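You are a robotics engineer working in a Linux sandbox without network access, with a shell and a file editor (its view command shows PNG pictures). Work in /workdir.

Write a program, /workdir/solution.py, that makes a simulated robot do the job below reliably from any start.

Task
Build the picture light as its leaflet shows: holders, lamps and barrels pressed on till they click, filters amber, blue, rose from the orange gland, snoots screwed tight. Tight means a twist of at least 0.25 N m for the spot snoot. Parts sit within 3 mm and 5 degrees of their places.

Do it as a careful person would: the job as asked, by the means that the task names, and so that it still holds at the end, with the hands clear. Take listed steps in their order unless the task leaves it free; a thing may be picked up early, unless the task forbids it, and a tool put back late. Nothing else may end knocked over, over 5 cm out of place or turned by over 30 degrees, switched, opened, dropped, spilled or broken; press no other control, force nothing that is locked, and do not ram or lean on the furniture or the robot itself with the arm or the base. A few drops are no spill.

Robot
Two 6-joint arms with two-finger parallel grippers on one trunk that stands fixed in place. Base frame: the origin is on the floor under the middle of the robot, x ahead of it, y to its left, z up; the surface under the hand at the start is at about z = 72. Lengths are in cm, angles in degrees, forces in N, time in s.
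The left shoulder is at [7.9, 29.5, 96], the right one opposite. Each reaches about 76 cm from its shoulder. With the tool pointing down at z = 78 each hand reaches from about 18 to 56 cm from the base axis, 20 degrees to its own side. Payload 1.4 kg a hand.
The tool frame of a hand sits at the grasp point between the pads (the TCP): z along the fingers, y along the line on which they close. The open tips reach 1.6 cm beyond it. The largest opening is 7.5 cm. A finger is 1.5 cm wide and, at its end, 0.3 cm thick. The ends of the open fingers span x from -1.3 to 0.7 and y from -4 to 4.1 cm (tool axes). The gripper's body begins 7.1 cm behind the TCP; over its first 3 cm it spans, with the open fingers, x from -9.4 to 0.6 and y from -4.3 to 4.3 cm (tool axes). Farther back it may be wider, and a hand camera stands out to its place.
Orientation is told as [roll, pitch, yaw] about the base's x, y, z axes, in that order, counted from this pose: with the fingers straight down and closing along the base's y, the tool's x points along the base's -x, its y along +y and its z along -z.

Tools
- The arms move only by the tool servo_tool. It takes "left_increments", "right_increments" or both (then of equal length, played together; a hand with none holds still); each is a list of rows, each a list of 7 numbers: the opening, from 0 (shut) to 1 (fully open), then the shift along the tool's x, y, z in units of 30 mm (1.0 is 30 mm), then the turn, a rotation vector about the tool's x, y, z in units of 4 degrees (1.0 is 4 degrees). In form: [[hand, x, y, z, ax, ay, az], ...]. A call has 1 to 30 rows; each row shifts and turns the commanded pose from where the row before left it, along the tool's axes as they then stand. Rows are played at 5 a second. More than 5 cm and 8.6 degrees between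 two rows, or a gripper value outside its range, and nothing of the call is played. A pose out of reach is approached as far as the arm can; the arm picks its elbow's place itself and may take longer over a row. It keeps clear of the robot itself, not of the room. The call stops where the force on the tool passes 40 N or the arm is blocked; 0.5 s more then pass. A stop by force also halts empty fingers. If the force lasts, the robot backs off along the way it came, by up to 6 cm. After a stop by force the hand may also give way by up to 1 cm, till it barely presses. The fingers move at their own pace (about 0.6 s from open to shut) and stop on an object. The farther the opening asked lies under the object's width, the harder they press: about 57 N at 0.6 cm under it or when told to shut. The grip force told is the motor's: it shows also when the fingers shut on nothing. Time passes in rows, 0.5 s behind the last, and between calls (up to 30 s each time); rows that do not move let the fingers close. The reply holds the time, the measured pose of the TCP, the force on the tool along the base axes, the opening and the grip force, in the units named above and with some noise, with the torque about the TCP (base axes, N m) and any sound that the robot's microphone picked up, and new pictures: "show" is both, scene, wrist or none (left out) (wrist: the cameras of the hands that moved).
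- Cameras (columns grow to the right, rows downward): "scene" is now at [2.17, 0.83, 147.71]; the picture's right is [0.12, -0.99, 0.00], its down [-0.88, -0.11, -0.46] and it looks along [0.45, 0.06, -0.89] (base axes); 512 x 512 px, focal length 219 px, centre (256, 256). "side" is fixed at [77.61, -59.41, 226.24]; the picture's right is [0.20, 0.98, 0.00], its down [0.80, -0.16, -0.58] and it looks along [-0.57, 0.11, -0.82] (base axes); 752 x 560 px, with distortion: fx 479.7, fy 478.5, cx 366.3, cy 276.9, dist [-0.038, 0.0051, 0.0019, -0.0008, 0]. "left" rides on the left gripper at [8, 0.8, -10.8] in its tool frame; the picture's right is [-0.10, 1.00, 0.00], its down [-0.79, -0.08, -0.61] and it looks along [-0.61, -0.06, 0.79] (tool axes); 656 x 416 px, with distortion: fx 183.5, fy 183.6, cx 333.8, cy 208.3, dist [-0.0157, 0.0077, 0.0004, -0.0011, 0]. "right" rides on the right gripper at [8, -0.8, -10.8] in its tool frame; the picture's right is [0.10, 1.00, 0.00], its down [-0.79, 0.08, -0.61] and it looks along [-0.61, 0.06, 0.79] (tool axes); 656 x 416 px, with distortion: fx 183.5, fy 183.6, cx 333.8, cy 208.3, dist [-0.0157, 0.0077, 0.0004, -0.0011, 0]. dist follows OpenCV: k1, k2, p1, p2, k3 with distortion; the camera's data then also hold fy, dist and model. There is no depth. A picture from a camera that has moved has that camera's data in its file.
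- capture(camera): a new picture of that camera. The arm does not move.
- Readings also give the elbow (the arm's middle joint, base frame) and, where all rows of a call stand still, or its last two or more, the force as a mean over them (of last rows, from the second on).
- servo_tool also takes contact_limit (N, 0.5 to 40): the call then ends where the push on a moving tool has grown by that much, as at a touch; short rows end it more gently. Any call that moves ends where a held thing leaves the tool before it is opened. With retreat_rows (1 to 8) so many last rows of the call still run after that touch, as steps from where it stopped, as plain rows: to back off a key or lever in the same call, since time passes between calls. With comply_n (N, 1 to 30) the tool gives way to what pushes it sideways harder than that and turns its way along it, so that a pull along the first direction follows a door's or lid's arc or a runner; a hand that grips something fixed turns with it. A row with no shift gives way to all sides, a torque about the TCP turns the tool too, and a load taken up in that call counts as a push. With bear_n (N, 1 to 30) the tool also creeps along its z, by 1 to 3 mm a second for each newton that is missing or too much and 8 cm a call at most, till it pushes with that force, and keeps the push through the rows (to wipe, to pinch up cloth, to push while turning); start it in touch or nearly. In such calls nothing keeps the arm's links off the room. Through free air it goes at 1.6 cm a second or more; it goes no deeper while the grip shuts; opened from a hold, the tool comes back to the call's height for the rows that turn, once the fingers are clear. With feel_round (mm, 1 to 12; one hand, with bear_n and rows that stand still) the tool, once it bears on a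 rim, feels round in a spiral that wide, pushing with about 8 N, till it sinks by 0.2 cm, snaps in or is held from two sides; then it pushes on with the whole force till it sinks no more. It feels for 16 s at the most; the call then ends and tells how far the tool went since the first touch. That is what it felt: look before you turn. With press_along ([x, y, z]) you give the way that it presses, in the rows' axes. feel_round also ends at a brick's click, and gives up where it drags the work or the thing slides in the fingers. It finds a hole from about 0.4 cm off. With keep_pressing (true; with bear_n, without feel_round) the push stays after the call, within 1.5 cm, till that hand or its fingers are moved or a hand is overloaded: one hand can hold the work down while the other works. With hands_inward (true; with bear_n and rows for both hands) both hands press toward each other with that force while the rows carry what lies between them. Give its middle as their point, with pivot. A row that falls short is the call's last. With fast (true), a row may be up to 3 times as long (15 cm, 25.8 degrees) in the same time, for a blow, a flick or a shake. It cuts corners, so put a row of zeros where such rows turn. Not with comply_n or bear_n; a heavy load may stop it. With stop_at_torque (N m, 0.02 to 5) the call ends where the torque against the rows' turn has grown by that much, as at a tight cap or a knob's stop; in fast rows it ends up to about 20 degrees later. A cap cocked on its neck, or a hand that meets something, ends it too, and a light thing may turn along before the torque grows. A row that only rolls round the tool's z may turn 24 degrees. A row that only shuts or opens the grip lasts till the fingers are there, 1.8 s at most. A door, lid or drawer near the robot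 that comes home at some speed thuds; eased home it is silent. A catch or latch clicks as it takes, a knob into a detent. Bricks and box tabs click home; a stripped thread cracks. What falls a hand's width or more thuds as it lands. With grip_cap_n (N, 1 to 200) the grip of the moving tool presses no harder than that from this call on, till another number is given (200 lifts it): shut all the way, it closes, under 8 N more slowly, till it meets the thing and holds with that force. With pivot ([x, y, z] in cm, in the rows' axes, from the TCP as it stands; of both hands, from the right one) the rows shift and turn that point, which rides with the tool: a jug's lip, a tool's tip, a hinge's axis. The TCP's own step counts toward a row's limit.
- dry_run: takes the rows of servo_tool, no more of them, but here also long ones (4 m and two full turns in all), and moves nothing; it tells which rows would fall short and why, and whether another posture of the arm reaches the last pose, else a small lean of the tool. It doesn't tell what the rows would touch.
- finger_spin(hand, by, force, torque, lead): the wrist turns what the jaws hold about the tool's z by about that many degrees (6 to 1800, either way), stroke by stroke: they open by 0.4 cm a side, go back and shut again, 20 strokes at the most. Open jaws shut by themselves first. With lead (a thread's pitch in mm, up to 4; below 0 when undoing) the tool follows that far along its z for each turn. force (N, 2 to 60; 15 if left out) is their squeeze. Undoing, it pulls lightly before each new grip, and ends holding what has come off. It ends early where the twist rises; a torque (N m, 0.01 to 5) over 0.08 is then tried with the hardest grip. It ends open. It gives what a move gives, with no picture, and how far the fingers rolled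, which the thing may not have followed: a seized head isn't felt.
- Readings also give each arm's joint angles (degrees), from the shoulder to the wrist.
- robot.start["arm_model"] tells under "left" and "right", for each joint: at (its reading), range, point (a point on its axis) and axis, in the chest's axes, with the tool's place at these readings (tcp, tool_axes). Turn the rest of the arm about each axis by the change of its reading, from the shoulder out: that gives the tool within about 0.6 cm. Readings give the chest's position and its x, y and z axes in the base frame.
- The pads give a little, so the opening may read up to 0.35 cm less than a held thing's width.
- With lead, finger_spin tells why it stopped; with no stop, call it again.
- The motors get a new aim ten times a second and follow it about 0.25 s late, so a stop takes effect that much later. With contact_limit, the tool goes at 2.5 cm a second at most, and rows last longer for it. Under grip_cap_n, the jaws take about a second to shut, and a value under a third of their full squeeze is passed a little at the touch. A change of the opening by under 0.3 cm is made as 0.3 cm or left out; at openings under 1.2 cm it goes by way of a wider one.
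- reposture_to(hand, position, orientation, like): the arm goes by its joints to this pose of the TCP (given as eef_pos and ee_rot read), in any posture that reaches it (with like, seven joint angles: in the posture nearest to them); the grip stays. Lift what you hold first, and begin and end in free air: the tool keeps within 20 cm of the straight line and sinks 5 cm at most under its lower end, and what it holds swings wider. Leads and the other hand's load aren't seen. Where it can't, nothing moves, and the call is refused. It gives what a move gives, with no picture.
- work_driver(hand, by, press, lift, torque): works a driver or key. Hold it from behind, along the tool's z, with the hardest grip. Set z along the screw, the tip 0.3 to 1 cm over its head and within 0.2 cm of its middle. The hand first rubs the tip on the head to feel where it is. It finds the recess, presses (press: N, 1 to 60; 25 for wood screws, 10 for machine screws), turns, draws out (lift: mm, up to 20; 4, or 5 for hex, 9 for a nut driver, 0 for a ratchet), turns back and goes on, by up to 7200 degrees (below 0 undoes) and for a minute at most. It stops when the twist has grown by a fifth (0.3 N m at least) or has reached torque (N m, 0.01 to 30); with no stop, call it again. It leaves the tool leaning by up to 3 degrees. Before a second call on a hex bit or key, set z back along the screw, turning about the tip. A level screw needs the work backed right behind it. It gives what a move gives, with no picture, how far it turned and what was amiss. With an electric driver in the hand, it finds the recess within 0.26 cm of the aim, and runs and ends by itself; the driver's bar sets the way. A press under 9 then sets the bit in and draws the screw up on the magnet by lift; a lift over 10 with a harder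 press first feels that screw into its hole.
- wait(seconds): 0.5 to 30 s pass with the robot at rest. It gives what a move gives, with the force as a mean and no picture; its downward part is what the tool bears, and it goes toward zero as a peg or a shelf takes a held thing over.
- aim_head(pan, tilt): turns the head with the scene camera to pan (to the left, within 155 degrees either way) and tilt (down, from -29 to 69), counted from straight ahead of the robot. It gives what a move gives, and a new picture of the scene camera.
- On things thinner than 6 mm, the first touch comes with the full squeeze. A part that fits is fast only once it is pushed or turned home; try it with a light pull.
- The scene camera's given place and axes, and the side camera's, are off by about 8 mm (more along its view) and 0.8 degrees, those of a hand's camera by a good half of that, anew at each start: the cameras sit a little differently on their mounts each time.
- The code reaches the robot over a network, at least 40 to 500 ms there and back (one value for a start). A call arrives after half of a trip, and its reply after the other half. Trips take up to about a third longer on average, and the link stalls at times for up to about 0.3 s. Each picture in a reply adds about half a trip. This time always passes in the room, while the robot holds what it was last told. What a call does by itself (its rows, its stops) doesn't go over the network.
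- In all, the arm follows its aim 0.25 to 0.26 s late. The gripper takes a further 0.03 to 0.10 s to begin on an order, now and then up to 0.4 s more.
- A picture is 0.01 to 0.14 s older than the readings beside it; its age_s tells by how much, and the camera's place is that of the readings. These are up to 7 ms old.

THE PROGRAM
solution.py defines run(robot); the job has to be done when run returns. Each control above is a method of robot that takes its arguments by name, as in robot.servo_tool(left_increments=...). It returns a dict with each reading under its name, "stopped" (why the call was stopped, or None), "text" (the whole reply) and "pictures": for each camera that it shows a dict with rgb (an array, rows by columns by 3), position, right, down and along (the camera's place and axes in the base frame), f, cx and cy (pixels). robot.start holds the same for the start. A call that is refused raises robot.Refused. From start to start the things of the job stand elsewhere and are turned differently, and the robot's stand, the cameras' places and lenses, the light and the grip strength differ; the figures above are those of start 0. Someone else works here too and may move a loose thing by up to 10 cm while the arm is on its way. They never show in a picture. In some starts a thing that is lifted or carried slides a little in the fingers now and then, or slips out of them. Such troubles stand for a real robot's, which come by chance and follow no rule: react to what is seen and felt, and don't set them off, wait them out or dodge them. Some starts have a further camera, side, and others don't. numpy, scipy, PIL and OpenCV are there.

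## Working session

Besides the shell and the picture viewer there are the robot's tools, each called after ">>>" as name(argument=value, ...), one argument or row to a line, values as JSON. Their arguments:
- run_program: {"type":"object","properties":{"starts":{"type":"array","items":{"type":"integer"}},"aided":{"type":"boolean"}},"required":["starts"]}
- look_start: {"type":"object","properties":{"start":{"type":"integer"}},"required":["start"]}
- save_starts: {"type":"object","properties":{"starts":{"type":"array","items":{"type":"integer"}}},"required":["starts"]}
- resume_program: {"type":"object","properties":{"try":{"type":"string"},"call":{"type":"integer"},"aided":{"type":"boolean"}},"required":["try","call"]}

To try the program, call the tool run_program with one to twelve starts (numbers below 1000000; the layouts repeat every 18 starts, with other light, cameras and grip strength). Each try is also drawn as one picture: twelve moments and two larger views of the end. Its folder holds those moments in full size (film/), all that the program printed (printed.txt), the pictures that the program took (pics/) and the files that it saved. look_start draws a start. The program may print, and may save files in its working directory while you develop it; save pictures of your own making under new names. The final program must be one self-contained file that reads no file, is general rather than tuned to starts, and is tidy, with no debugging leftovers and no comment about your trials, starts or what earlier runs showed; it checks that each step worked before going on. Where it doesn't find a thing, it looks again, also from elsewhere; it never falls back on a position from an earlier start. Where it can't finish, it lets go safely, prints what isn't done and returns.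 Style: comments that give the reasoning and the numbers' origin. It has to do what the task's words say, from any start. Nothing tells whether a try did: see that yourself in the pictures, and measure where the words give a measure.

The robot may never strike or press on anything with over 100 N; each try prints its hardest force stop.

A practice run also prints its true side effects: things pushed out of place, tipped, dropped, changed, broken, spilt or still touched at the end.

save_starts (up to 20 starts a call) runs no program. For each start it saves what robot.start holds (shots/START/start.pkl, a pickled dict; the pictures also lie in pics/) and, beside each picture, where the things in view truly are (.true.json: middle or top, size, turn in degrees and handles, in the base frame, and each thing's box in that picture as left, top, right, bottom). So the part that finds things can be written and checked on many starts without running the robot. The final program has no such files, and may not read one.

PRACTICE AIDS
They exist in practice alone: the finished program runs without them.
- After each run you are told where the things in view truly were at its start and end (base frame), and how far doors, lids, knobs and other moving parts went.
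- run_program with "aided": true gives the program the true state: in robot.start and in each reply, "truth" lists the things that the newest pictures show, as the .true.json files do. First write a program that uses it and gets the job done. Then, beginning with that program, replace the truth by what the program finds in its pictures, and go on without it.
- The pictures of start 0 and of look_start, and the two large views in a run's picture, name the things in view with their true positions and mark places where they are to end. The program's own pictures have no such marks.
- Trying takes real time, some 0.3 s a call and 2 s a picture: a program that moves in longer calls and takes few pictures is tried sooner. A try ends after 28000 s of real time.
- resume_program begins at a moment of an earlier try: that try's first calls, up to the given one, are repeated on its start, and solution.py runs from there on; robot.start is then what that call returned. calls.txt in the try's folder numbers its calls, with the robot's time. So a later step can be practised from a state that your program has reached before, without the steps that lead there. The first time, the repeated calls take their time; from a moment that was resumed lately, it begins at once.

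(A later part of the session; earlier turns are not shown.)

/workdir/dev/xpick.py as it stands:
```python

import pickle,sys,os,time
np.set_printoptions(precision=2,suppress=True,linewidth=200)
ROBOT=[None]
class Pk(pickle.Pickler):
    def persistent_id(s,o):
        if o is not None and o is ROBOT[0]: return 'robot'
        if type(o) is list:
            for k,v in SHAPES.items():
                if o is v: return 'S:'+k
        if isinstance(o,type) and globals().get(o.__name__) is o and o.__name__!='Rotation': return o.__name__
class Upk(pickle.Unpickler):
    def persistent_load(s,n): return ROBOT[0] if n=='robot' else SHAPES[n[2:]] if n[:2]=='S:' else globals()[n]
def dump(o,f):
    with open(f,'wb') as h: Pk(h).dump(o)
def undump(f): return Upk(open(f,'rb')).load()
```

```bash
cd /workdir/dev/src; cat 90_main* 80_survey*; cat ../xbase.py
```

```text
# ---------------------------------------------------------------------------
# The job
# ---------------------------------------------------------------------------

EASY = 4  # up to this cost, no better way is looked for


def back_off(bench):
    """After trouble: learn whether the hands still hold their parts, and raise them."""
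    for arm in bench.arms:
        arm.failed, arm.task = arm.failed + [arm.task] * (arm.task is not None), None
        if arm.held and abs(arm.state.width - arm.held.hold.width) > 0.5:
            bench.last_place, arm.held = arm.tool[:3, 3], None
        if not arm.held and arm.state.grip > 5:
            arm.grip(arm.state.width + 2)
        if arm_room(arm, arm.joints, arm.state.width, bench.scene(), enough=6) < 5:
            with suppress(Trouble):
                arm.follow(arm.line_to(shifted(arm.tool, APPROACH * Z)), 1.0, contact_limit=25)


class Stage:
    """One step of the leaflet: a part of this kind goes on at each of the slots."""

    def __init__(self, bench, kind, slots):
        self.bench, self.kind, self.all_slots = bench, kind, slots
        self.plan, self.spare, self.troubles = None, {}, 0

    @property
    def slots(self):
        return [slot for slot in self.all_slots if self.kind not in self.bench.stations[slot]]

    @property
    def unfinished(self):
        stations = self.bench.stations
        return [slot for slot in self.all_slots if slot in self.slots or not stations[slot][self.kind].fast]

    def fetch(self, plan):
        """Take up the part of this plan."""
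        cost, arm, hold, grip = plan.first_grasp()
        if cost > EASY:
            plan.allow_stops()
            cost, arm, hold, grip = plan.first_grasp()
        note("FETCH", self.kind, plan.part.middle, "tilt", int(angle_between(plan.part.frame[:3, 2], Z)), "slot", plan.slot, arm.side, "cost", round(cost, 1), "lean", lean_of(grip).round(), "width", hold.width)
        if cost == np.inf:
            self.bench.lose(plan.part)
            raise Trouble(f"no hand can get at the {self.kind}")
        self.plan = plan
        # A part that is found at its place again and again is there, though it shows badly.
        take(self.bench, arm, plan.part, hold, grip, 0.42 - 0.04 * self.troubles)

    def choose(self):
        """Share out the parts among the slots, and begin with the easiest."""
        parts = [part for part in self.bench.loose if part.kind == self.kind]
        plans = [{slot: Plan(self.bench, part, slot) for slot in self.slots} for part in parts]
        costs = [{slot: min(plan.first_grasp()[0], 12) for slot, plan in own.items()} for own in plans]
        totals = {slots: sum(own[slot] for own, slot in zip(costs, slots)) for slots in permutations(self.slots, len(parts))}
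        best = min(totals, key=totals.get)
        k = min(range(len(parts)), key=lambda k: costs[k][best[k]])
        self.spare = {slot: min(total for slots, total in totals.items() if slots[k] == slot) - costs[k][slot]
                      for slot in self.slots}
        return plans[k][best[k]]

    def best_seat(self, arm, keyed):
        """The cost, slot and turn with which the held part is best mounted, minding the other parts."""
        seats = [(*(values[0] for values in seat_costs(self.bench, arm, self.kind, slot, arm.held.grip[None], keyed)), slot)
                 for slot in self.slots]
        return min(seats, key=lambda seat: seat[0] + self.spare[seat[2]])

    def set_aside(self, arm, limit=np.inf):
        """Put the held part down, unless that costs more than the limit."""
        cost, frame = self.plan.best_stop(arm)
        note("stop?", round(cost, 1), round(limit, 1), frame[:3, 3], int(angle_between(frame[:3, 2], Z)))
        if cost < limit:
            put_down(self.bench, arm, frame)
        return cost < limit

    def deliver(self, arm):
        """Mount the held part, or put it down where it can be taken better."""
        bench, part = self.bench, arm.held
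        cost, spin, slot = self.best_seat(arm, self.kind == "holder")
        cost = cost if part.hold is self.plan.hold and part.tries < 2 else np.inf
        if cost > EASY and self.set_aside(arm, cost):
            return
        if cost == np.inf:
            raise Trouble(f"the {self.kind} can be neither mounted nor put down")
        part.tries += 1
        if self.kind == "lamp":
            see_plug(bench, arm)
            if self.best_seat(arm, True)[0] > cost + STANDING_BY:
                # With its pins in a holder's slot it stands safely, to be taken from another side.
                mounting = Mounting(bench, arm, slot, spin)
                mounting.enter(fix=False)
                part.frame = shifted(mounting.seat, KINDS["lamp"].entry * Z)
                bench.loose.append(part)
                let_go(arm)
                return
            cost, spin, slot = self.best_seat(arm, True)
        note("MOUNT", self.kind, slot, "cost", round(cost, 1), "spin", spin)
        mounting = Mounting(bench, arm, slot, spin)
        mounting.enter()
        part.frame, part.fast, part.turned = seat_of(bench, self.kind, slot), self.kind in CLICKING, 0
        bench.stations[slot][self.kind] = part
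        let_go(arm)

    def finish(self, slot):
        """Screw a snoot tight, or see that a filter lies in its barrel; if not, it is mounted anew."""
        bench, station = self.bench, self.bench.stations[slot]
        if self.kind == "snoot":
            if not Screwing(bench, slot).tighten():
                bench.loose.append(station.pop("snoot"))
                raise Trouble("the snoot did not take its thread")
            return
        views = views_of(bench, station[self.kind].middle, 17)
        del station[self.kind]
        fit_things(views, list(station.values()), bench.scene(), (0.12, 0.12, 0.04, 1.5, 1.5, 1.5), (4, 3, 2, 1.5),
                   station["holder"].frame @ pose(0.6 * Z))
        score, part = on_socket(bench, views, self.kind, slot)
        off = inverse(station["barrel"].frame @ pose(FILTER.seat * Z)) @ part.frame
        note("filter", round(score, 2), off[:3, 3], angle_between(off[:3, 2], Z).round(1))
        part.fast = score > FOUND and np.linalg.norm(off[:3, 3]) < 0.25 and angle_between(off[:3, 2], Z) < 4
        if part.fast:
            station[self.kind] = part
            return
        bench.loose += [part] * int(score > FOUND)
        bench.last_place = part.middle
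        raise Trouble(f"the {self.kind} filter does not lie in its barrel")

    def step(self):
        bench = self.bench
        holding = [arm for arm in bench.arms if arm.held]
        placed = [slot for slot in self.unfinished if slot not in self.slots]
        if bench.bar_lost:
            find_bar_again(bench)
        elif holding:
            self.deliver(holding[0])
        elif placed:
            self.finish(placed[0])
        elif self.kind in bench.missing and (bench.last_place is not None or bench.missing.count(self.kind) == len(self.slots)):
            find_again(bench, self.kind, self.slots, (0, 40, -40)[self.troubles % 3])
            bench.last_place = None
            if bench.missing.count(self.kind) == len(self.slots):
                raise Trouble(f"no {self.kind} was found")
        else:
            self.fetch(self.choose())

    def carry_out(self):
        for _ in range(20 * len(self.all_slots)):
            if not self.unfinished or self.troubles > 3 + 2 * len(self.all_slots):
                break
            try:
                self.step()
            except Trouble as trouble:
                note("TROUBLE", trouble)
                self.troubles += 1
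                back_off(self.bench)
            after_step(self)
        return not self.unfinished


def clear_behind(bench):
    """Bring forward the parts that the growing light would put out of reach."""
    def ease(part):
        hold = KINDS[part.kind].hold
        return handling(bench, part, part.frame[None], grips_of(part.kind, hold), hold).min()

    for part in [part for part in bench.loose if part.kind != "holder"]:
        now = ease(part)
        for slot, station in enumerate(bench.stations):
            for kind in list(KINDS)[:list(KINDS).index(part.kind) + 1]:
                station[kind] = Thing(kind, seat_of(bench, kind, slot))
        later = ease(part)
        bench.stations = [{}, {}, {}]
        if later > max(now + 2, EASY):
            stage = Stage(bench, part.kind, [])
            try:
                stage.fetch(Plan(bench, part, None))
            except Trouble:
                back_off(bench)
            empty_hands(stage)


def empty_hands(stage):
    """Put down what a hand holds: at a good place if that works, else wherever it comes to rest."""
    for arm in stage.bench.arms:
        for _ in range(3):
            try:
                if arm.held:
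                    stage.set_aside(arm)
            except Trouble:
                back_off(stage.bench)


def prepare(bench):
    """Find everything; returns the leaflet's steps."""
    TAG[0] = "cal"
    views = calibrate(bench)
    TAG[0] = "survey"
    survey(bench, views)
    TAG[0] = "close"; pickle.dump(bench.calibration.numbers, open("cal.pkl", "wb"))
    order = find_gland(bench, views)
    find_neighbours(bench, views)
    find_parts(bench, views)
    if bench.missing:
        find_parts(bench, fitted(bench, overview(bench, 40)) + views)
    TAG[0] = None; compare(bench); checkpoint("found", order)
    return order


def stages_for(bench, order):
    return [Stage(bench, kind, [order[FILTERS.index(kind)]] if kind in FILTERS else order) for kind in KINDS]

# ---------------------------------------------------------------------------
# The first look at the bench
# ---------------------------------------------------------------------------

# Place, lean and yaw of the left hand (mirrored for the right). Together they show all
# that lies in reach, and they bend each joint differently, which tells the offsets apart.
FIRST_LOOKS = [(30, 30, 92, 0, 10), (40, 28, 93, 15, -55), (33, 16, 90, -5, -80), (30, 8, 93, 5, -15), (41, 4, 91, 25, 25)]

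# Places on the board (to the hand's side, ahead) with lean and yaw; the last two are for the boxes to the right.
OVERVIEW = [(5, -7, 0, 20), (5, 12, 15, 20), (22, 12, 15, 0), (22, -7, 0, -20), (40, -7, 0, 0), (40, 14, 15, 0),
            (52, 12, 10, -20), (52, -6, 0, -30)]


def calibrate(bench):
    """Find the bar and the board, and the arms' errors. Returns the pictures taken."""
    for arm in bench.arms:
        arm.forget_aim()
    # Till more is known, keep 10 cm over the table and off whatever stands to the far left.
    bench.around = [Thing("unseen", pose(), [block(200, 200, 60, 82, UNKNOWN), block(200, 40, 60, 102, UNKNOWN, at=(0, 66))])]
    views = []
    for further in (0, 6, -4):
        for arm in bench.arms:
            for x, y, z, lean, yaw in FIRST_LOOKS:
                tool = leaning(arm, np.array([x + further, y * arm.outward, z]), lean + 2 * further, yaw * arm.outward)
                try:
                    bench.travel(arm, backward(arm.base, tool))
                    views.append(arm.view())
                except Trouble:
                    continue
        if bench.calibration.begin(views):
            return views
    raise Trouble("the bar was not found")


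def overview(bench, aslant=0):
    """Pictures down on the whole board and its ends, one by one."""
    for arm in bench.arms[::-1]:
        for aside, ahead, lean, yaw in OVERVIEW[:6 if arm.side == "left" else 8]:
            target = apply(bench.board.frame, np.array([[-aside * arm.outward, ahead, 0]]))[0]
            view = bench.look_at(arm, target, 27, lean, yaw * arm.outward + aslant)
            if view:
                yield view


def survey(bench, views):
    """Add an overview to the pictures, and improve the calibration by it."""
    bench.around = [*surroundings(bench.board), Thing("unseen", bench.board.frame, [block(130, 40, 0, 8.5, UNKNOWN)])]
    for view in overview(bench):
        views.append(view)
        bench.calibration.refine(views, (5, 3, 2), [bench.bar, bench.board])
    bench.calibration.refine(views, (2, 1.5), [bench.bar, bench.board])
    bench.around = surroundings(bench.board)
LOG=[];BENCH=[None];TAG=[None];CALL0=[0];NOW=[0.]
def note(*a): print('[%d %.0fs]'%(CALL0[0]+len(LOG)-1,NOW[0]),*a,file=OUT[0],flush=True)
OUT=[sys.stdout]
class Spy:
    def __init__(s,r): s.r=r;s.start=r.start;s.Refused=r.Refused;LOG.append(dict(fn='start',kw={},rep=dict(r.start),aim={},tag=None))
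    def __getattr__(s,n):
        if n.startswith('__'): raise AttributeError(n)
        def f(**kw):
            rep=getattr(s.r,n)(**kw);B=BENCH[0];NOW[0]=rep.get('time_s',NOW[0])
            LOG.append(dict(fn=n,kw=kw,rep=dict(rep),aim={a.side:None if a.aim is None else a.aim.copy() for a in B.arms} if B else {},tag=TAG[0]))
            if n=='capture' and B:
                LOG[-1]['state']=dict(base={a.side:a.base.copy() for a in B.arms},errors={a.side:a.errors.copy() for a in B.arms},held={a.side:(a.held.kind,a.held.grip.copy()) for a in B.arms if a.held},
                    things=[(t.kind,t.frame.copy()) for t in B.scene(B.table)],nbuilt=len(B.built))
            for l in rep['text'].split('\n'):
                if n!='dry_run' and l.strip() and not l.startswith(('left','right','chest','head','time_s','picture','taken','stops so far')): note('  |',n,l[:300])
            return rep
        return f
def checkpoint(name,state=None):
    n=CALL0[0]+len(LOG)-1;dump((n,BENCH[0],state),name+'.ck');note('CHECKPOINT',name,'call',n)
_Bench=Bench.__init__
def _init(s,robot): _Bench(s,robot);BENCH[0]=s
Bench.__init__=_init
_run=globals().get('run')
def run(robot):
    OUT[0]=open('out.txt','w');t0=time.time()
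    robot=ROBOT[0]=Spy(robot);state=None
    try:
        if 'main' not in globals(): return _run(robot)
        if RESUME:
            CALL0[0],B,state=undump('/workdir/runs/'+RESUME+'.ck');BENCH[0]=B
            for a in B.arms: a.read(robot.start)
        else: B=Bench(robot)
        main(robot,B,state)
    except Exception:
        import traceback;traceback.print_exc(file=OUT[0])
    finally: note('real',round(time.time()-t0),'cpu',round(time.process_time()));pickle.dump(LOG,open('log.pkl','wb'));OUT[0].flush()
RESUME=None
NAMES={'lamp holder':'holder','spot lamp':'lamp','spot barrel':'barrel','spot snoot':'snoot','rose filter':'rose','blue filter':'blue','amber filter':'amber'}
def truth_parts(B):
    T={}
    for e in LOG:
        for t in e['rep'].get('truth',[]): T[(t['name'],tuple(t['centre']))]=t
    T=list(T.values());b=[t for t in T if t['name']=='ceiling bar'][0];P=[]
    M=B.bar.frame@pose(rotation=turn(2,180*(b['yaw']>0)))@inverse(pose([*b['centre'][:2],BOARD_TOP],turn(2,b['yaw']))@pose([.9,0,0]))
    for t in T:
        if t['name'] in NAMES:
            p=Thing(NAMES[t['name']],pose(rotation=turn(2,t['yaw'])@turn(0,t['tilt'] or 0)));p.frame=M@shifted(p.frame,np.array(t['centre'])-p.middle);P.append(p)
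            if not t['tilt']: p.frame[2,3]=BOARD_TOP
    return P
def truth_near(rep,at,r=3.5,kind=None):
    return ' '.join('%s%s y%.0f t%s'%(t['name'][-6:],t['centre'],t['yaw'],t.get('tilt')) for t in rep.get('truth',[]) if 'yaw' in t and ((t['name']=='ceiling bar' and not kind) or np.hypot(*(np.array(t['centre'][:2])-at[:2]))<r) and (not kind or NAMES.get(t['name']) in (kind,KINDS[kind].socket)))
```

```bash
cd /workdir/dev/src; cat 30_view* 32_fit* 82_find*
```

```text
# ---------------------------------------------------------------------------
# Pictures, and fitting a model's edges to them
# ---------------------------------------------------------------------------

# Usual colours of the paints, as tones. Only the direction of the change from one to another is
# used, so the light does not matter. Paints that mirror or vary are left out.
COLOURS = np.full((17, 3), np.nan)
for _paint, _colour in {
        HAND: (45, 45, 48), WOOD: (165, 135, 88), RACK: (130, 82, 50), TABLE: (95, 103, 112),
        BLACK: (35, 35, 37), WHITE: (215, 215, 213), GREY: (160, 156, 150), HOLE: (85, 80, 72),
        LED: (200, 180, 80), GLAND: (190, 70, 25), AMBER: (225, 130, 35), BLUE: (40, 100, 190),
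        ROSE: (230, 100, 160), DULL: (110, 110, 110), MAT: (45, 70, 105)}.items():
    COLOURS[_paint] = np.log(np.add(_colour, 15))


class View:
    """One picture of a hand camera, with the readings that tell where it was taken."""

    def __init__(self, arm, picture, state):
        self.arm, self.state, self.rgb = arm, state, picture["rgb"]
        self.focal = np.array([picture["f"], picture.get("fy", picture["f"])])
        self.centre = np.array([picture["cx"], picture["cy"]]) - 0.4  # told from the first pixel's corner
        self.lens = np.array(picture.get("dist", np.zeros(5)), float)
        self.size = np.array(self.rgb.shape[1::-1])
        self.place()

    def place(self, camera=None):
        self.camera = self.arm.true_pose(self.state) @ self.arm.mount if camera is None else camera
        self.tool = self.camera @ inverse(self.arm.mount)
        self.hand = Thing("hand", self.tool, hand_solids(self.state.width))

    @property
    def eye(self):
        return self.camera[:3, 3]

    @property
    def tones(self):
        """The colours' logarithms, in which differences are alike in light and shade."""
        return np.log(cv2.GaussianBlur(self.rgb.astype(np.float32), (0, 0), 1.0) + 15)

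    @cached_property
    def slopes(self):
        """How the tones change along the columns and the rows."""
        return np.stack(np.gradient(self.tones, axis=(1, 0)), 2)

    def bent(self, flat):
        k1, k2, p1, p2, k3 = self.lens
        x, y = flat[..., 0], flat[..., 1]
        r2 = np.minimum(x * x + y * y, 6.0)  # the picture's corners are at 4.7
        radial = 1 + r2 * (k1 + r2 * (k2 + r2 * k3))
        return np.stack([x * radial + 2 * p1 * x * y + p2 * (r2 + 2 * x * x),
                         y * radial + p1 * (r2 + 2 * y * y) + 2 * p2 * x * y], -1)

    def pixels(self, points, camera=None):
        camera = self.camera if camera is None else camera
        local = (points - camera[:3, 3]) @ camera[:3, :3]
        return self.bent(local[..., :2] / np.maximum(local[..., 2:], 1e-3)) * self.focal + self.centre

    def rays(self, pixels):
        wanted = (pixels - self.centre) / self.focal
        flat = wanted.copy()
        for _ in range(5):
            flat += 0.9 * (wanted - self.bent(flat))
        return unit(np.concatenate([flat, np.ones(flat.shape[:-1] + (1,))], -1)) @ self.camera[:3, :3].T

    def inside(self, pixels, border=0):
        return np.all((pixels >= border) & (pixels <= self.size - 1 - border), -1)

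    def sample(self, pixels):
        spots = pixels.reshape(len(pixels), -1, 2).astype(np.float32)
        values = cv2.remap(self.rgb.astype(np.float32), spots, None, cv2.INTER_CUBIC,
                           borderMode=cv2.BORDER_REPLICATE)
        return values.reshape(pixels.shape[:-1] + (3,))


class Edges:
    """The model edges of a thing that show in a view, and where the picture has them."""

    def __init__(self, view, thing, others, reach, spacing=3.0):
        self.view = view
        self.points, self.normals, self.change = self.expected(view, thing, others, spacing)
        self.shown = len(self.points)
        self.targets, self.peaks = np.zeros((0, 2)), np.zeros(0)
        if self.shown:
            self.search(view.pixels(apply(thing.frame, self.points)), reach)

    @staticmethod
    def expected(view, thing, others, spacing):
        own_eye = (view.eye - thing.frame[:3, 3]) @ thing.frame[:3, :3]
        ends = np.concatenate([solid.edges(own_eye) for solid in thing.solids])
        along = ends[:, 1] - ends[:, 0]
        distance = np.linalg.norm(ends.mean(1) - own_eye, axis=1)
        counts = np.linalg.norm(along, axis=1) / distance * view.focal[0] / spacing
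        counts = np.clip(np.round(counts), 1, 60).astype(int)
        edge = np.repeat(np.arange(len(ends)), counts)
        share = (np.arange(len(edge)) - np.repeat(np.cumsum(counts) - counts, counts) + 0.5) / counts[edge]
        points = ends[edge, 0] + share[:, None] * along[edge]
        placed = apply(thing.frame, points)
        pixels = view.pixels(placed)
        tangent = view.pixels(apply(thing.frame, points + 0.02 * unit(along[edge]))) - pixels
        keep = view.inside(pixels, 4)
        points, placed, pixels = points[keep], placed[keep], pixels[keep]
        normals = unit(tangent[keep][:, ::-1] * [1, -1])
        # An edge counts if it is the nearest thing on its ray, with one paint on either
        # side of it for some pixels, so that no neighbouring edge draws it aside.
        steps = np.array([-1.8, -0.3, 0.3, 1.8])
        rays = view.rays((pixels + steps[:, None, None] * normals).reshape(-1, 2))
        things = [thing, view.hand, *(other for other in others if other is not thing)]
        depth, paint, owner = (a.reshape(4, -1) for a in cast(view.eye, rays, things))
        nearest = np.minimum(depth[1], depth[2])
        keep = ((np.abs(nearest - np.linalg.norm(placed - view.eye, axis=1)) < 0.015 * nearest + 0.1)
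                & (paint[1] != paint[2]) & (paint[0] == paint[1]) & (paint[2] == paint[3])
                & ~(paint == HAND).any(0) & (owner[1:3] == 0).any(0))
        return points[keep], normals[keep], (COLOURS[paint[2]] - COLOURS[paint[1]])[keep]

    def search(self, pixels, reach):
        steps = np.arange(-reach - 1, reach + 1.1, 0.5)
        across = steps[:, None, None] * self.normals[:, None, None]
        sideways = np.array([-1, 0, 1])[:, None] * (self.normals[:, ::-1] * [1, -1])[:, None, None]
        profile = self.view.sample(pixels[:, None, None] + across + sideways).mean(2)
        slope = profile[:, 2:] - profile[:, :-2]
        known = np.isfinite(self.change[:, :1])
        strength = np.where(known, np.sum(slope * unit(np.nan_to_num(self.change))[:, None], -1),
                            np.linalg.norm(slope, axis=-1))
        left, middle, right = strength[:, :-2], strength[:, 1:-1], strength[:, 2:]
        peaks = np.where((middle >= left) & (middle > right), middle, 0)
        best = np.argmax(peaks * np.exp(-0.5 * (steps[2:-2] / reach)**2), 1)
        left, middle, right, peak = (a[np.arange(len(best)), best] for a in (left, middle, right, peaks))
        offset = steps[2:-2][best] + 0.25 * (right - left) / np.maximum(2 * middle - left - right, 1e-6)
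        found = peak > 9  # grey levels a pixel; the grain stays under this
        self.points, self.normals, self.peaks = self.points[found], self.normals[found], peak[found]
        self.targets = pixels[found] + offset[found, None] * self.normals

    def misses(self, frame, camera=None):
        """How many pixels the edges of the thing at this pose lie off those found."""
        return np.sum((self.view.pixels(apply(frame, self.points), camera) - self.targets) * self.normals, -1)


def robust_step(misses, start, spread, scale, prior=None):
    """Improve the numbers in `start` so that misses(numbers), in pixels, gets small.

    Misses over `scale` count less and less. The numbers are drawn to `prior` (else to
    where they begin) within `spread`.
    """
    numbers = np.array(start, float)
    prior = numbers.copy() if prior is None else prior
    now = misses(numbers)
    slopes = np.stack([misses(numbers + step) - now for step in 1e-3 * np.eye(len(numbers))], 1) / 1e-3
    step = np.zeros(len(numbers))
    for _ in range(6):
        # An edge point is good to 0.3 px, but neighbours err together: count it as 1 px.
        weights = 1 / (1 + ((now + slopes @ step) / scale)**2)**2
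        weights *= min(1.0, 1.0 / scale)**2
        step = -np.linalg.solve((slopes.T * weights) @ slopes + np.diag(1 / spread**2),
                                (slopes.T * weights) @ now + (numbers - prior) / spread**2)
    return numbers + step



def edge_match(views, thing, others, shifts, apart=False):
    """How well the pictures bear out the thing's edges (up to 1), for each of these shifts of it.

    With `apart`, each picture counts at the shift that suits it best.
    """
    total, count = np.zeros(len(shifts)), 20  # a few edges alone prove nothing
    for view in views:
        points, normals, change = Edges.expected(view, thing, others, 4)
        moved = view.pixels(thing.middle + shifts) - view.pixels(thing.middle)
        pixels = np.round(view.pixels(apply(thing.frame, points)) + moved[:, None]).astype(int)
        columns, rows = np.moveaxis(np.clip(pixels, 0, view.size - 1), -1, 0)
        slope = np.einsum("spdc,pd->spc", view.slopes[rows, columns], normals.astype(np.float32))
        known = np.isfinite(change[:, 0])
        strength = np.where(known, np.einsum("spc,pc->sp", slope, unit(np.nan_to_num(change))),
                            0.7 * np.linalg.norm(slope, axis=-1))
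        weights = np.where(known, 1, 0.4)  # a mirror's outline may or may not show
        matches = np.tanh(strength / 0.12) @ weights
        total += matches.max() if apart else matches
        count += weights.sum()
    return total / count


def fit_things(views, things, others, spread, reaches, pivot=None):
    """Move the things together onto their edges in the views. Returns the share of edges that fit.

    They shift and turn within the spread (cm and degrees) along the axes of the pivot, which
    unless it is given lies at the first thing's middle and has the base's axes.
    """
    pivot = pose(things[0].middle) if pivot is None else pivot
    places, step = [inverse(pivot) @ thing.frame for thing in things], np.zeros(6)
    for reach in reaches:
        edges = [(Edges(view, thing, [*things, *others], reach, 2), place)
                 for view in views for thing, place in zip(things, places)]

        def misses(numbers):
            moved = pivot @ nudged(pose(), numbers)
            return np.concatenate([own.misses(moved @ place) for own, place in edges])

        step = robust_step(misses, step, np.array(spread), max(reach / 2.5, 0.7), np.zeros(6))
        for thing, place in zip(things, places):
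            thing.frame = pivot @ nudged(pose(), step) @ place
    return np.sum(np.abs(misses(step)) < 1) / max(sum(own.shown for own, _ in edges), 1)


def fit_camera(view, things, others, reaches=(4, 3, 2, 1.5), spread=(0.2, 0.2, 0.2, 0.25, 0.25, 0.25)):
    """Correct the view's camera by the edges of things that are known. Returns their shares that fit."""
    first, step = view.camera, np.zeros(6)
    for reach in reaches:
        edges = [Edges(view, thing, [*things, *others], reach, 4) for thing in things]

        def by_thing(numbers):
            return [own.misses(thing.frame, nudged(first, numbers)) for own, thing in zip(edges, things)]

        step = robust_step(lambda numbers: np.concatenate(by_thing(numbers)), step, np.array(spread),
                           max(reach / 2.5, 0.7), np.zeros(6))
        view.place(nudged(first, step))
    return np.array([np.sum(np.abs(misses) < 1) / max(own.shown, 1) for misses, own in zip(by_thing(step), edges)])

# ---------------------------------------------------------------------------
# Finding the parts, however they lie
# ---------------------------------------------------------------------------

# Where, within some 3 cm, the things next to the board's right end stand in its frame.
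NEIGHBOURS = {"feeder": (59, 13, 0), "stamp": (54.5, -2.5, 0), "pastels": (54.5, -13.5, 0)}
# A true part's edges match by 0.55 to 0.9. A wrong guess's stay under 0.5, or under 0.6 where
# another part lies.
FOUND, SURE = 0.53, 0.62


def floor_under(bench, points):
    """The height of the table, the board or a rack at these places."""
    eye = np.array([40, 0, 5000.0])
    rays = unit(points.reshape(-1, 3) - eye)
    return (eye[2] + cast(eye, rays, [bench.table, bench.board])[0] * rays[:, 2]).reshape(points.shape[:-1])


def best_views(views, point, count):
    """The views that show this point best: near, and clear of the picture's border and the hand."""
    def shows(view):
        corners = point + 3 * np.array([X, -X, Y, -Y, Z])
        return (view.inside(view.pixels(corners), 4).all()
                and np.isinf(cast(view.eye, unit(corners - view.eye), [view.hand])[0]).mean() > 0.7)

    return list(islice(filter(shows, sorted(views, key=lambda view: np.linalg.norm(view.eye - point))), count))


def best_guesses(views, guesses, others, shifts):
    """Each guessed thing at the shift that suits it best, with its score; the best first."""
    scored = []
    for guess in guesses:
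        scores = edge_match(views, guess, others, shifts)
        scored.append((scores.max(), guess.at(shifted(guess.frame, shifts[scores.argmax()]))))
    return sorted(scored, key=lambda pair: -pair[0])


def find_neighbours(bench, views):
    for kind, place in NEIGHBOURS.items():
        guesses = [Thing(kind, bench.board.frame @ pose(place, turn(2, yaw))) for yaw in range(-9, 10, 3)]
        near, others = best_views(views, guesses[0].middle, 4), [Thing("desk", bench.board.frame), *bench.scene()]
        score, thing = best_guesses(near, guesses, others, lattice(4, 0.2))[0]
        note("neighbour", kind, round(score, 2), (inverse(bench.board.frame) @ thing.frame)[:2, 3])
        bench.neighbours.append(thing if score > 0.3 else guesses[3])


def find_gland(bench, views):
    """The slots' numbers, counted from the orange gland."""
    scores = []
    for yaw in (0, 180):
        gland = Thing("gland", bench.bar.frame @ pose(rotation=turn(2, yaw)))
        scores.append(edge_match(best_views(views, gland.middle, 8), gland, bench.scene(), lattice(0.3, 0.1)).max())
    note("gland", np.round(scores, 2))
    if max(scores) < min(scores) + 0.2:
        raise Trouble("the orange gland does not show")
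    return [0, 1, 2] if scores[0] > scores[1] else [2, 1, 0]


def novelty(view, things):
    """For every other pixel: 1 where something hides the floor, 0 where not, nan where none is expected."""
    tones = view.tones[::2, ::2]
    pixels = 2.0 * np.stack(np.meshgrid(*map(np.arange, tones.shape[1::-1])), -1).reshape(-1, 2)
    paints = cast(view.eye, view.rays(pixels), [*things, view.hand])[1].reshape(tones.shape[:2])
    result = np.full(paints.shape, np.nan, np.float32)
    for paint, likes in {WOOD: [WOOD], RACK: [RACK], TABLE: [TABLE, MAT], MAT: [TABLE, MAT]}.items():
        usual = [np.median(tones[paints == like], 0) for like in likes if np.sum(paints == like) > 100]
        if usual:
            change = tones[paints == paint] - np.array(usual)[:, None]
            light = change.mean(-1)
            # Shadows may halve the light, but they keep the hue.
            hue = np.linalg.norm(change - light[..., None], axis=-1)
            result[paints == paint] = np.clip(np.max([hue / 0.1, light / 0.2, -light / 0.35], 0).min(0) - 1, 0, 1)
    return result


def candidates(bench, views, near=None):
    """Places where the floor is hidden from all sides by something unknown, the clearest first."""
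    local = np.stack(np.meshgrid(np.arange(-47, 57, 0.5), np.arange(-24, 25, 0.5), [0], indexing="ij"), -1)[:, :, 0]
    ground = apply(bench.board.frame, local)
    ground[..., 2] = floor_under(bench, ground)
    points = np.concatenate([ground + height * Z for height in (0.8, 1.8, 3, 4.2)])
    votes, weights = np.zeros((2, *points.shape[:2]))
    things = [Thing("desk", bench.board.frame), *bench.scene(bench.table)]
    for view in views:
        pixels = view.pixels(points)
        values = cv2.remap(novelty(view, things), (pixels / 2).astype(np.float32), None, cv2.INTER_LINEAR)
        weight = (view.inside(pixels, 2) & np.isfinite(values)) * (30 / np.linalg.norm(points - view.eye, axis=-1))**2
        votes, weights = votes + weight * np.nan_to_num(values), weights + weight
    shares = np.max([cv2.GaussianBlur(layer, (0, 0), 1.8) for layer in np.split(votes / (weights + 0.2), 4)], 0)
    # A part is a blob of a few cm, where the table's edge is a line and clutter a field.
    shares -= 0.7 * np.maximum(*(cv2.morphologyEx(shares, cv2.MORPH_OPEN, np.ones(size)) for size in ((25, 1), (1, 25))))
    shares *= clearance((ground + 1.5 * Z)[..., None, :], bench.scene(bench.table, bench.board)) > 1
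    shares *= near is None or np.linalg.norm(ground[..., :2] - near[:2], axis=-1) < 15
    places = []
    while shares.max() > 0.17:
        cell = np.unravel_index(shares.argmax(), shares.shape)
        places.append(ground[cell])
        shares = shares * (np.linalg.norm(ground - ground[cell], axis=-1) > 3.5)
    return places


def attitudes(kind, toppled):
    """The poses in which a part may lie over the origin: standing, or also toppled or half off the board."""
    rests = [(tilt, roll) for tilt, roll, _ in RESTS[kind]] + [(20, 0)] * (kind not in KEYED)
    poses = []
    for tilt, roll in rests if toppled else rests[:1]:
        step = 360 if tilt % 180 == 0 and kind != "holder" else 45 if tilt == 20 else 15
        for direction in np.arange(0, 180 if tilt % 180 == 0 else 360, step):
            poses.append(pose(rotation=turn(2, direction)) @ resting(kind, tilt, roll))
    return poses


def laid_flat(bench, part):
    """The part's pose in the nearest of its ways to rest on a level floor."""
    axis, middle = part.frame[:3, 2], part.middle
    miss = min((tilt - angle_between(axis, Z) for tilt, _, _ in RESTS[part.kind]), key=abs)
    frame = pose(middle, from_vector(miss * unit(np.cross(Z, axis)))) @ pose(-middle) @ part.frame
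    corners = apply(frame, part.corners)
    floors = floor_under(bench, corners[corners[:, 2] < corners[:, 2].min() + 0.3])
    return shifted(frame, (np.percentile(floors, 70) - corners[:, 2].min()) * Z)


def tipped(bench, part, frame):
    """The part's pose when it stands with one side on a step of the floor and the other below it."""
    points = outline(part.solids, 0.25)
    for _ in range(3):
        middle, corners = part.at(frame).middle, apply(frame, points)
        floors, levers = floor_under(bench, corners), corners[:, :2] - middle[:2]
        # The lowest place for its weight, put a little to the low side, with no corner under the floor.
        downhill = -unit((floors - floors.mean()) @ levers)
        rise, *slopes = linprog([1, *(0.8 * downhill)], -np.c_[np.ones(len(levers)), levers], corners[:, 2] - floors,
                                bounds=[(None, None), (-0.3, 0.3), (-0.3, 0.3)]).x
        frame = pose(middle + rise * Z, from_vector(np.degrees([slopes[1], -slopes[0], 0]))) @ pose(-middle) @ frame
    return frame


def settle(bench, views, part, others):
    """Fit the part to the views, by preference in a pose that the floor explains. Returns its score."""
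    fit_things(views, [part], others, (0.5, 0.5, 0.3, 6, 6, 8), (4, 3, 2, 1.5))
    guesses = [part.at(laid_flat(bench, part))]
    standing = abs(guesses[0].frame[2, 2]) > 0.9
    if standing and part.kind not in KEYED:
        frame = tipped(bench, part, guesses[0].frame)
        guesses += [part.at(frame)] * int(abs(frame[2, 2]) < 0.99)
    for guess in guesses:
        fit_things(views, [guess], others, LYING[:2] + (0.1,) + LYING[3:], (4, 3, 2, 1.5))
    # A picture may be off by 2 mm. An outline tells little of a standing part's tilt.
    guesses = [part, *(guess for guess in guesses if np.linalg.norm(guess.middle - part.middle) < 1)]
    scores = np.array([edge_match(views, guess, others, lattice(0.2, 0.1), apart=True)[0] for guess in guesses])
    scores[1:] += 0.12 if standing else 0.04
    part.frame = guesses[scores.argmax()].frame
    return scores.max() - (0.12 if standing else 0.04) * (scores.argmax() > 0)


def identify(bench, views, place, toppled, hints=()):
    """The missing part that fits best near this place, and how well."""
    views, others = best_views(views, place + 2 * Z, 6), [Thing("desk", bench.board.frame), *bench.scene()]
    shifts = lattice(2.7 if toppled else 2, 0.225)
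    floors = np.unique(floor_under(bench, place + shifts).round(1))
    shifts = np.concatenate([shifts + (floor - place[2]) * Z for floor in floors])
    guesses = [Thing(kind, shifted(attitude, place), FAR_SHAPES[kind])
               for kind in set(bench.missing) for attitude in attitudes(kind, toppled)]
    best = best_guesses(views[:3], guesses, others, shifts)[:5 if toppled else 2]
    parts = [*hints, *(part for score, part in best if score > 0.3)]
    fits = [(settle(bench, views, part, others), part) for part in parts if len(views) > 1]
    return max((fit for fit in fits if clearance(fit[1].middle[None], bench.scene(bench.board)) > 0.8),
               key=lambda fit: fit[0], default=(0, None))


def fitted(bench, views):
    views = list(filter(None, views))
    for view in views:
        fit_camera(view, [bench.bar, bench.board], bench.scene())
    return views


def views_of(bench, place, distance):
    """Pictures of the place from three sides, by the nearer free hand."""
    arm = min(bench.arms, key=lambda arm: np.linalg.norm(place - arm.base[:3, 3]) + 100 * bool(arm.held))
    out = heading(place - arm.base[:3, 3])
    return fitted(bench, (bench.look_at(arm, place, distance, lean, out + yaw) for lean, yaw in ((0, -70), (25, 0), (0, 70))))


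def find_parts(bench, views, near=None):
    """Add to the loose parts those of the missing ones that these views lead to."""
    for place in candidates(bench, views, near):
        score, part = identify(bench, views, place, False)
        if score > SURE and angle_between(part.frame[:3, 2], Z) < 2:
            bench.loose.append(Thing(part.kind, part.frame))
    # What does not plainly stand upright is looked at from close by.
    places, looked = candidates(bench, views, near)[:48] if bench.missing else [], []
    for first in range(0, len(places), 6):
        guesses = [identify(bench, views, place, True) for place in places[first:first + 6]]
        for score, guess in sorted(guesses, key=lambda fit: -fit[0]):
            if score < 0.47 or not bench.missing or clearance(guess.middle[None], bench.loose + looked) < 0.8:
                continue
            place = np.r_[guess.middle[:2], floor_under(bench, guess.middle)]
            hints = [guess.at(guess.frame)] * (guess.kind in bench.missing)
            close, part = identify(bench, views_of(bench, guess.middle, 19) + views, place, True, hints)
            note("lying?", place, round(score, 2), guess.kind, round(close, 2), part and (part.kind, int(angle_between(part.frame[:3, 2], Z))))
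            looked.append(guess)
            if close > FOUND:
                bench.loose.append(Thing(part.kind, part.frame))


def on_socket(bench, views, kind, slot):
    """A part of this kind as it would lie on or in its socket, and how well the views show it there."""
    guesses = [Thing(kind, shifted(seat_of(bench, kind, slot), share * KINDS[kind].entry * Z)) for share in (0, 0.5, 1)]
    part = best_guesses(views, guesses, bench.scene(), lattice(1, 0.1))[0][1]
    fit_things(views, [part], bench.scene(), (0.3, 0.3, 0.3, 3, 3, 3), (3, 2, 1.5))
    return edge_match(views, part, bench.scene(), lattice(0.1, 0.1), apart=True)[0], part


def find_bar_again(bench):
    """Look for a bar that has been moved by up to 10 cm."""
    views = list(filter(None, views_of(bench, bench.bar.middle, 30)))
    before = bench.bar.frame
    if not views or find_bar(bench, views, 10.5) < 0.35:
        bench.bar.frame = before
        raise Trouble("the bar was not found again")
    bench.bar_lost = False


def find_again(bench, kind, slots, aslant):
    """Look for a missing part: first round its last known place, then everywhere."""
    count, near = bench.missing.count(kind), bench.last_place
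    if near is not None:
        views = views_of(bench, np.r_[near[:2], BOARD_TOP + 3], 27)
        for slot in slots:
            score, part = on_socket(bench, views, kind, slot)
            note("on socket?", slot, round(score, 2))
            if score > SURE and kind in bench.missing:
                bench.loose.append(part)
        find_parts(bench, views, near)
    if bench.missing.count(kind) == count:
        find_parts(bench, fitted(bench, overview(bench, aslant)))
```

```bash
cd /workdir; ls runs | tail -30; cat dev/sum.sh; cat dev/lib.py | head -60
```

```text
033_start41
033_start42
033_start43
033_start44
034_start36
035_start36
036_start0
036_start18
036_start3
037_start36
038_start36
039_start36
040_start45
040_start46
040_start47
040_start48
040_start49
040_start50
040_start51
040_start52
040_start53
041_start56
041_start58
041_start65
041_start67
041_start69
042_start58
042_start65
042_start67
042_start69
#!/bin/bash
# sum.sh RUN : one line per start
for d in /workdir/runs/$1_start*; do n=${d##*start}; echo "== $n L$((n%18)) $(grep -o 'CHECKPOINT n[0-9]*' $d/out.txt | tail -1) pecks $(grep -c '] peck' $d/out.txt) fetch $(grep -c FETCH $d/out.txt) $(tail -1 $d/out.txt)"; grep -h "RESULT\|TROUBLE\|GAVE\|ALL DONE\|Error\|Refused\|File \|heard: [^s]" $d/out.txt | cut -c1-${2:-150} | head -${3:-14}; done
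import glob,os,sys,pickle
_d='/workdir/dev/src'
for _f in sorted(glob.glob(_d+'/*.py')): exec(compile(open(_f).read(),_f,'exec'))
exec(open('/workdir/dev/xpick.py').read())
note=lambda *a:None
def overlay(view,things,others=(),scale=3,crop=None,found=None,label=None):
    im=cv2.resize(view.rgb[...,::-1],None,fx=scale,fy=scale,interpolation=cv2.INTER_CUBIC)
    def dot(p,c):
        for x,y in (p+.5)*scale-.5: cv2.circle(im,(int(round(x*4)),int(round(y*4))),3,c,-1,cv2.LINE_8,2)
    for t in things:
        oth=[o for o in list(things)+list(others) if o is not t]
        if t.kind=='hand':
            for s in t.solids:
                for a,b in s.edge_ends: dot(np.clip(view.pixels(apply(t.frame,np.linspace(a,b,25))),-9,999),(255,255,0))
            continue
        p,n,c=Edges.expected(view,t,oth,3.0)
        dot(view.pixels(apply(t.frame,p)),(0,255,0))
    for e in found or []: dot(e.targets,(0,0,255))
    if crop is not None:
        x0,y0,x1,y1=[int(c) for c in crop];P=300*scale
        im=cv2.copyMakeBorder(im,P,P,P,P,0)[P+y0*scale:P+y1*scale,P+x0*scale:P+x1*scale].copy()
    cv2.putText(im,str(getattr(view,'i','')) if label is None else label,(3,12),0,.45,(0,255,255))
    return im
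def sheet(ims,cols,out='/workdir/dev/m.png'):
    h=max(i.shape[0] for i in ims);w=max(i.shape[1] for i in ims)
    W=np.zeros((h*((len(ims)+cols-1)//cols),w*cols,3),np.uint8)
    for k,i in enumerate(ims): W[k//cols*h:k//cols*h+i.shape[0],k%cols*w:k%cols*w+i.shape[1]]=i
    cv2.imwrite(out,W)
def load(run,tags=None):
    log=pickle.load(open(run+'/log.pkl','rb'))
    arms={s:ArmModel(s,log[0]['rep']) for s in('left','right')};V=[];last=None
    for i,e in enumerate(log):
        if 'left_eef_pos' in e['rep']: last=e
        if (tags is None or e.get('tag') in tags):
            for side,c in e['rep'].get('pictures',{}).items():
                if side in arms:
                    v=View(arms[side],c,State(side,arms[side].given_base,last['rep'],last['aim'].get(side)));v.i=i;v.last=last;v.entry=e;V.append(v)
    return log,arms,V
def loadcal(run,tags=('cal','survey')):
    log,arms,V=load(run,tags);C=Calibration([arms['left'],arms['right']]);f=run+'/cal2.pkl'
    if not os.path.exists(f):
        x=pickle.load(open(run+'/cal.pkl','rb'))
        if len(x)==30:
            W=load(run,('cal','survey'))[2]
            for v in W: v.arm=arms[v.arm.side]
            C.begin([v for v in W if v.entry['tag']=='cal']);[v.place() for v in W];print(C.refine(W,(7,5,4,3,2,2,1.5),[C.bar,C.board]));x=C.numbers
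        pickle.dump(x,open(f,'wb'))
    C.numbers=pickle.load(open(f,'rb'));C.cameras([],C.numbers);C.bar.frame,C.board.frame=flat_pose(C.numbers[36:39]),flat_pose(C.numbers[39:])
    for v in V:v.place()
    return log,C,V
def captures(run,start=None):
    """views of an experiment, each with .things and .held as the program had them before the picture"""
    run='/workdir/runs/'+run;log=pickle.load(open(run+'/log.pkl','rb'));st=pickle.load(open('/workdir/runs/'+start+'/log.pkl','rb'))[0]['rep'] if start else log[0]['rep'];V=[];last=None
    for i,e in enumerate(log):
        if 'left_eef_pos' in e['rep']: last=e
        if 'state' in e:
            side=e['kw']['camera'];S=e['state'];a=ArmModel(side,st);a.adopt(S['errors'][side]);a.base=S['base'][side]
            v=View(a,e['rep']['pictures'][side],State(side,a.given_base,last['rep'],last['aim'].get(side)));v.i=i;v.entry=e;v.things=[Thing(k,f) for k,f in S["things"] if k in SHAPES];v.held=a.held=None
            if side in S['held']: k,g=S['held'][side];v.held=a.held=Thing(k,v.tool@g);v.held.grip=g
            v.built=v.things[2:2+S['nbuilt']];V.append(v)
```

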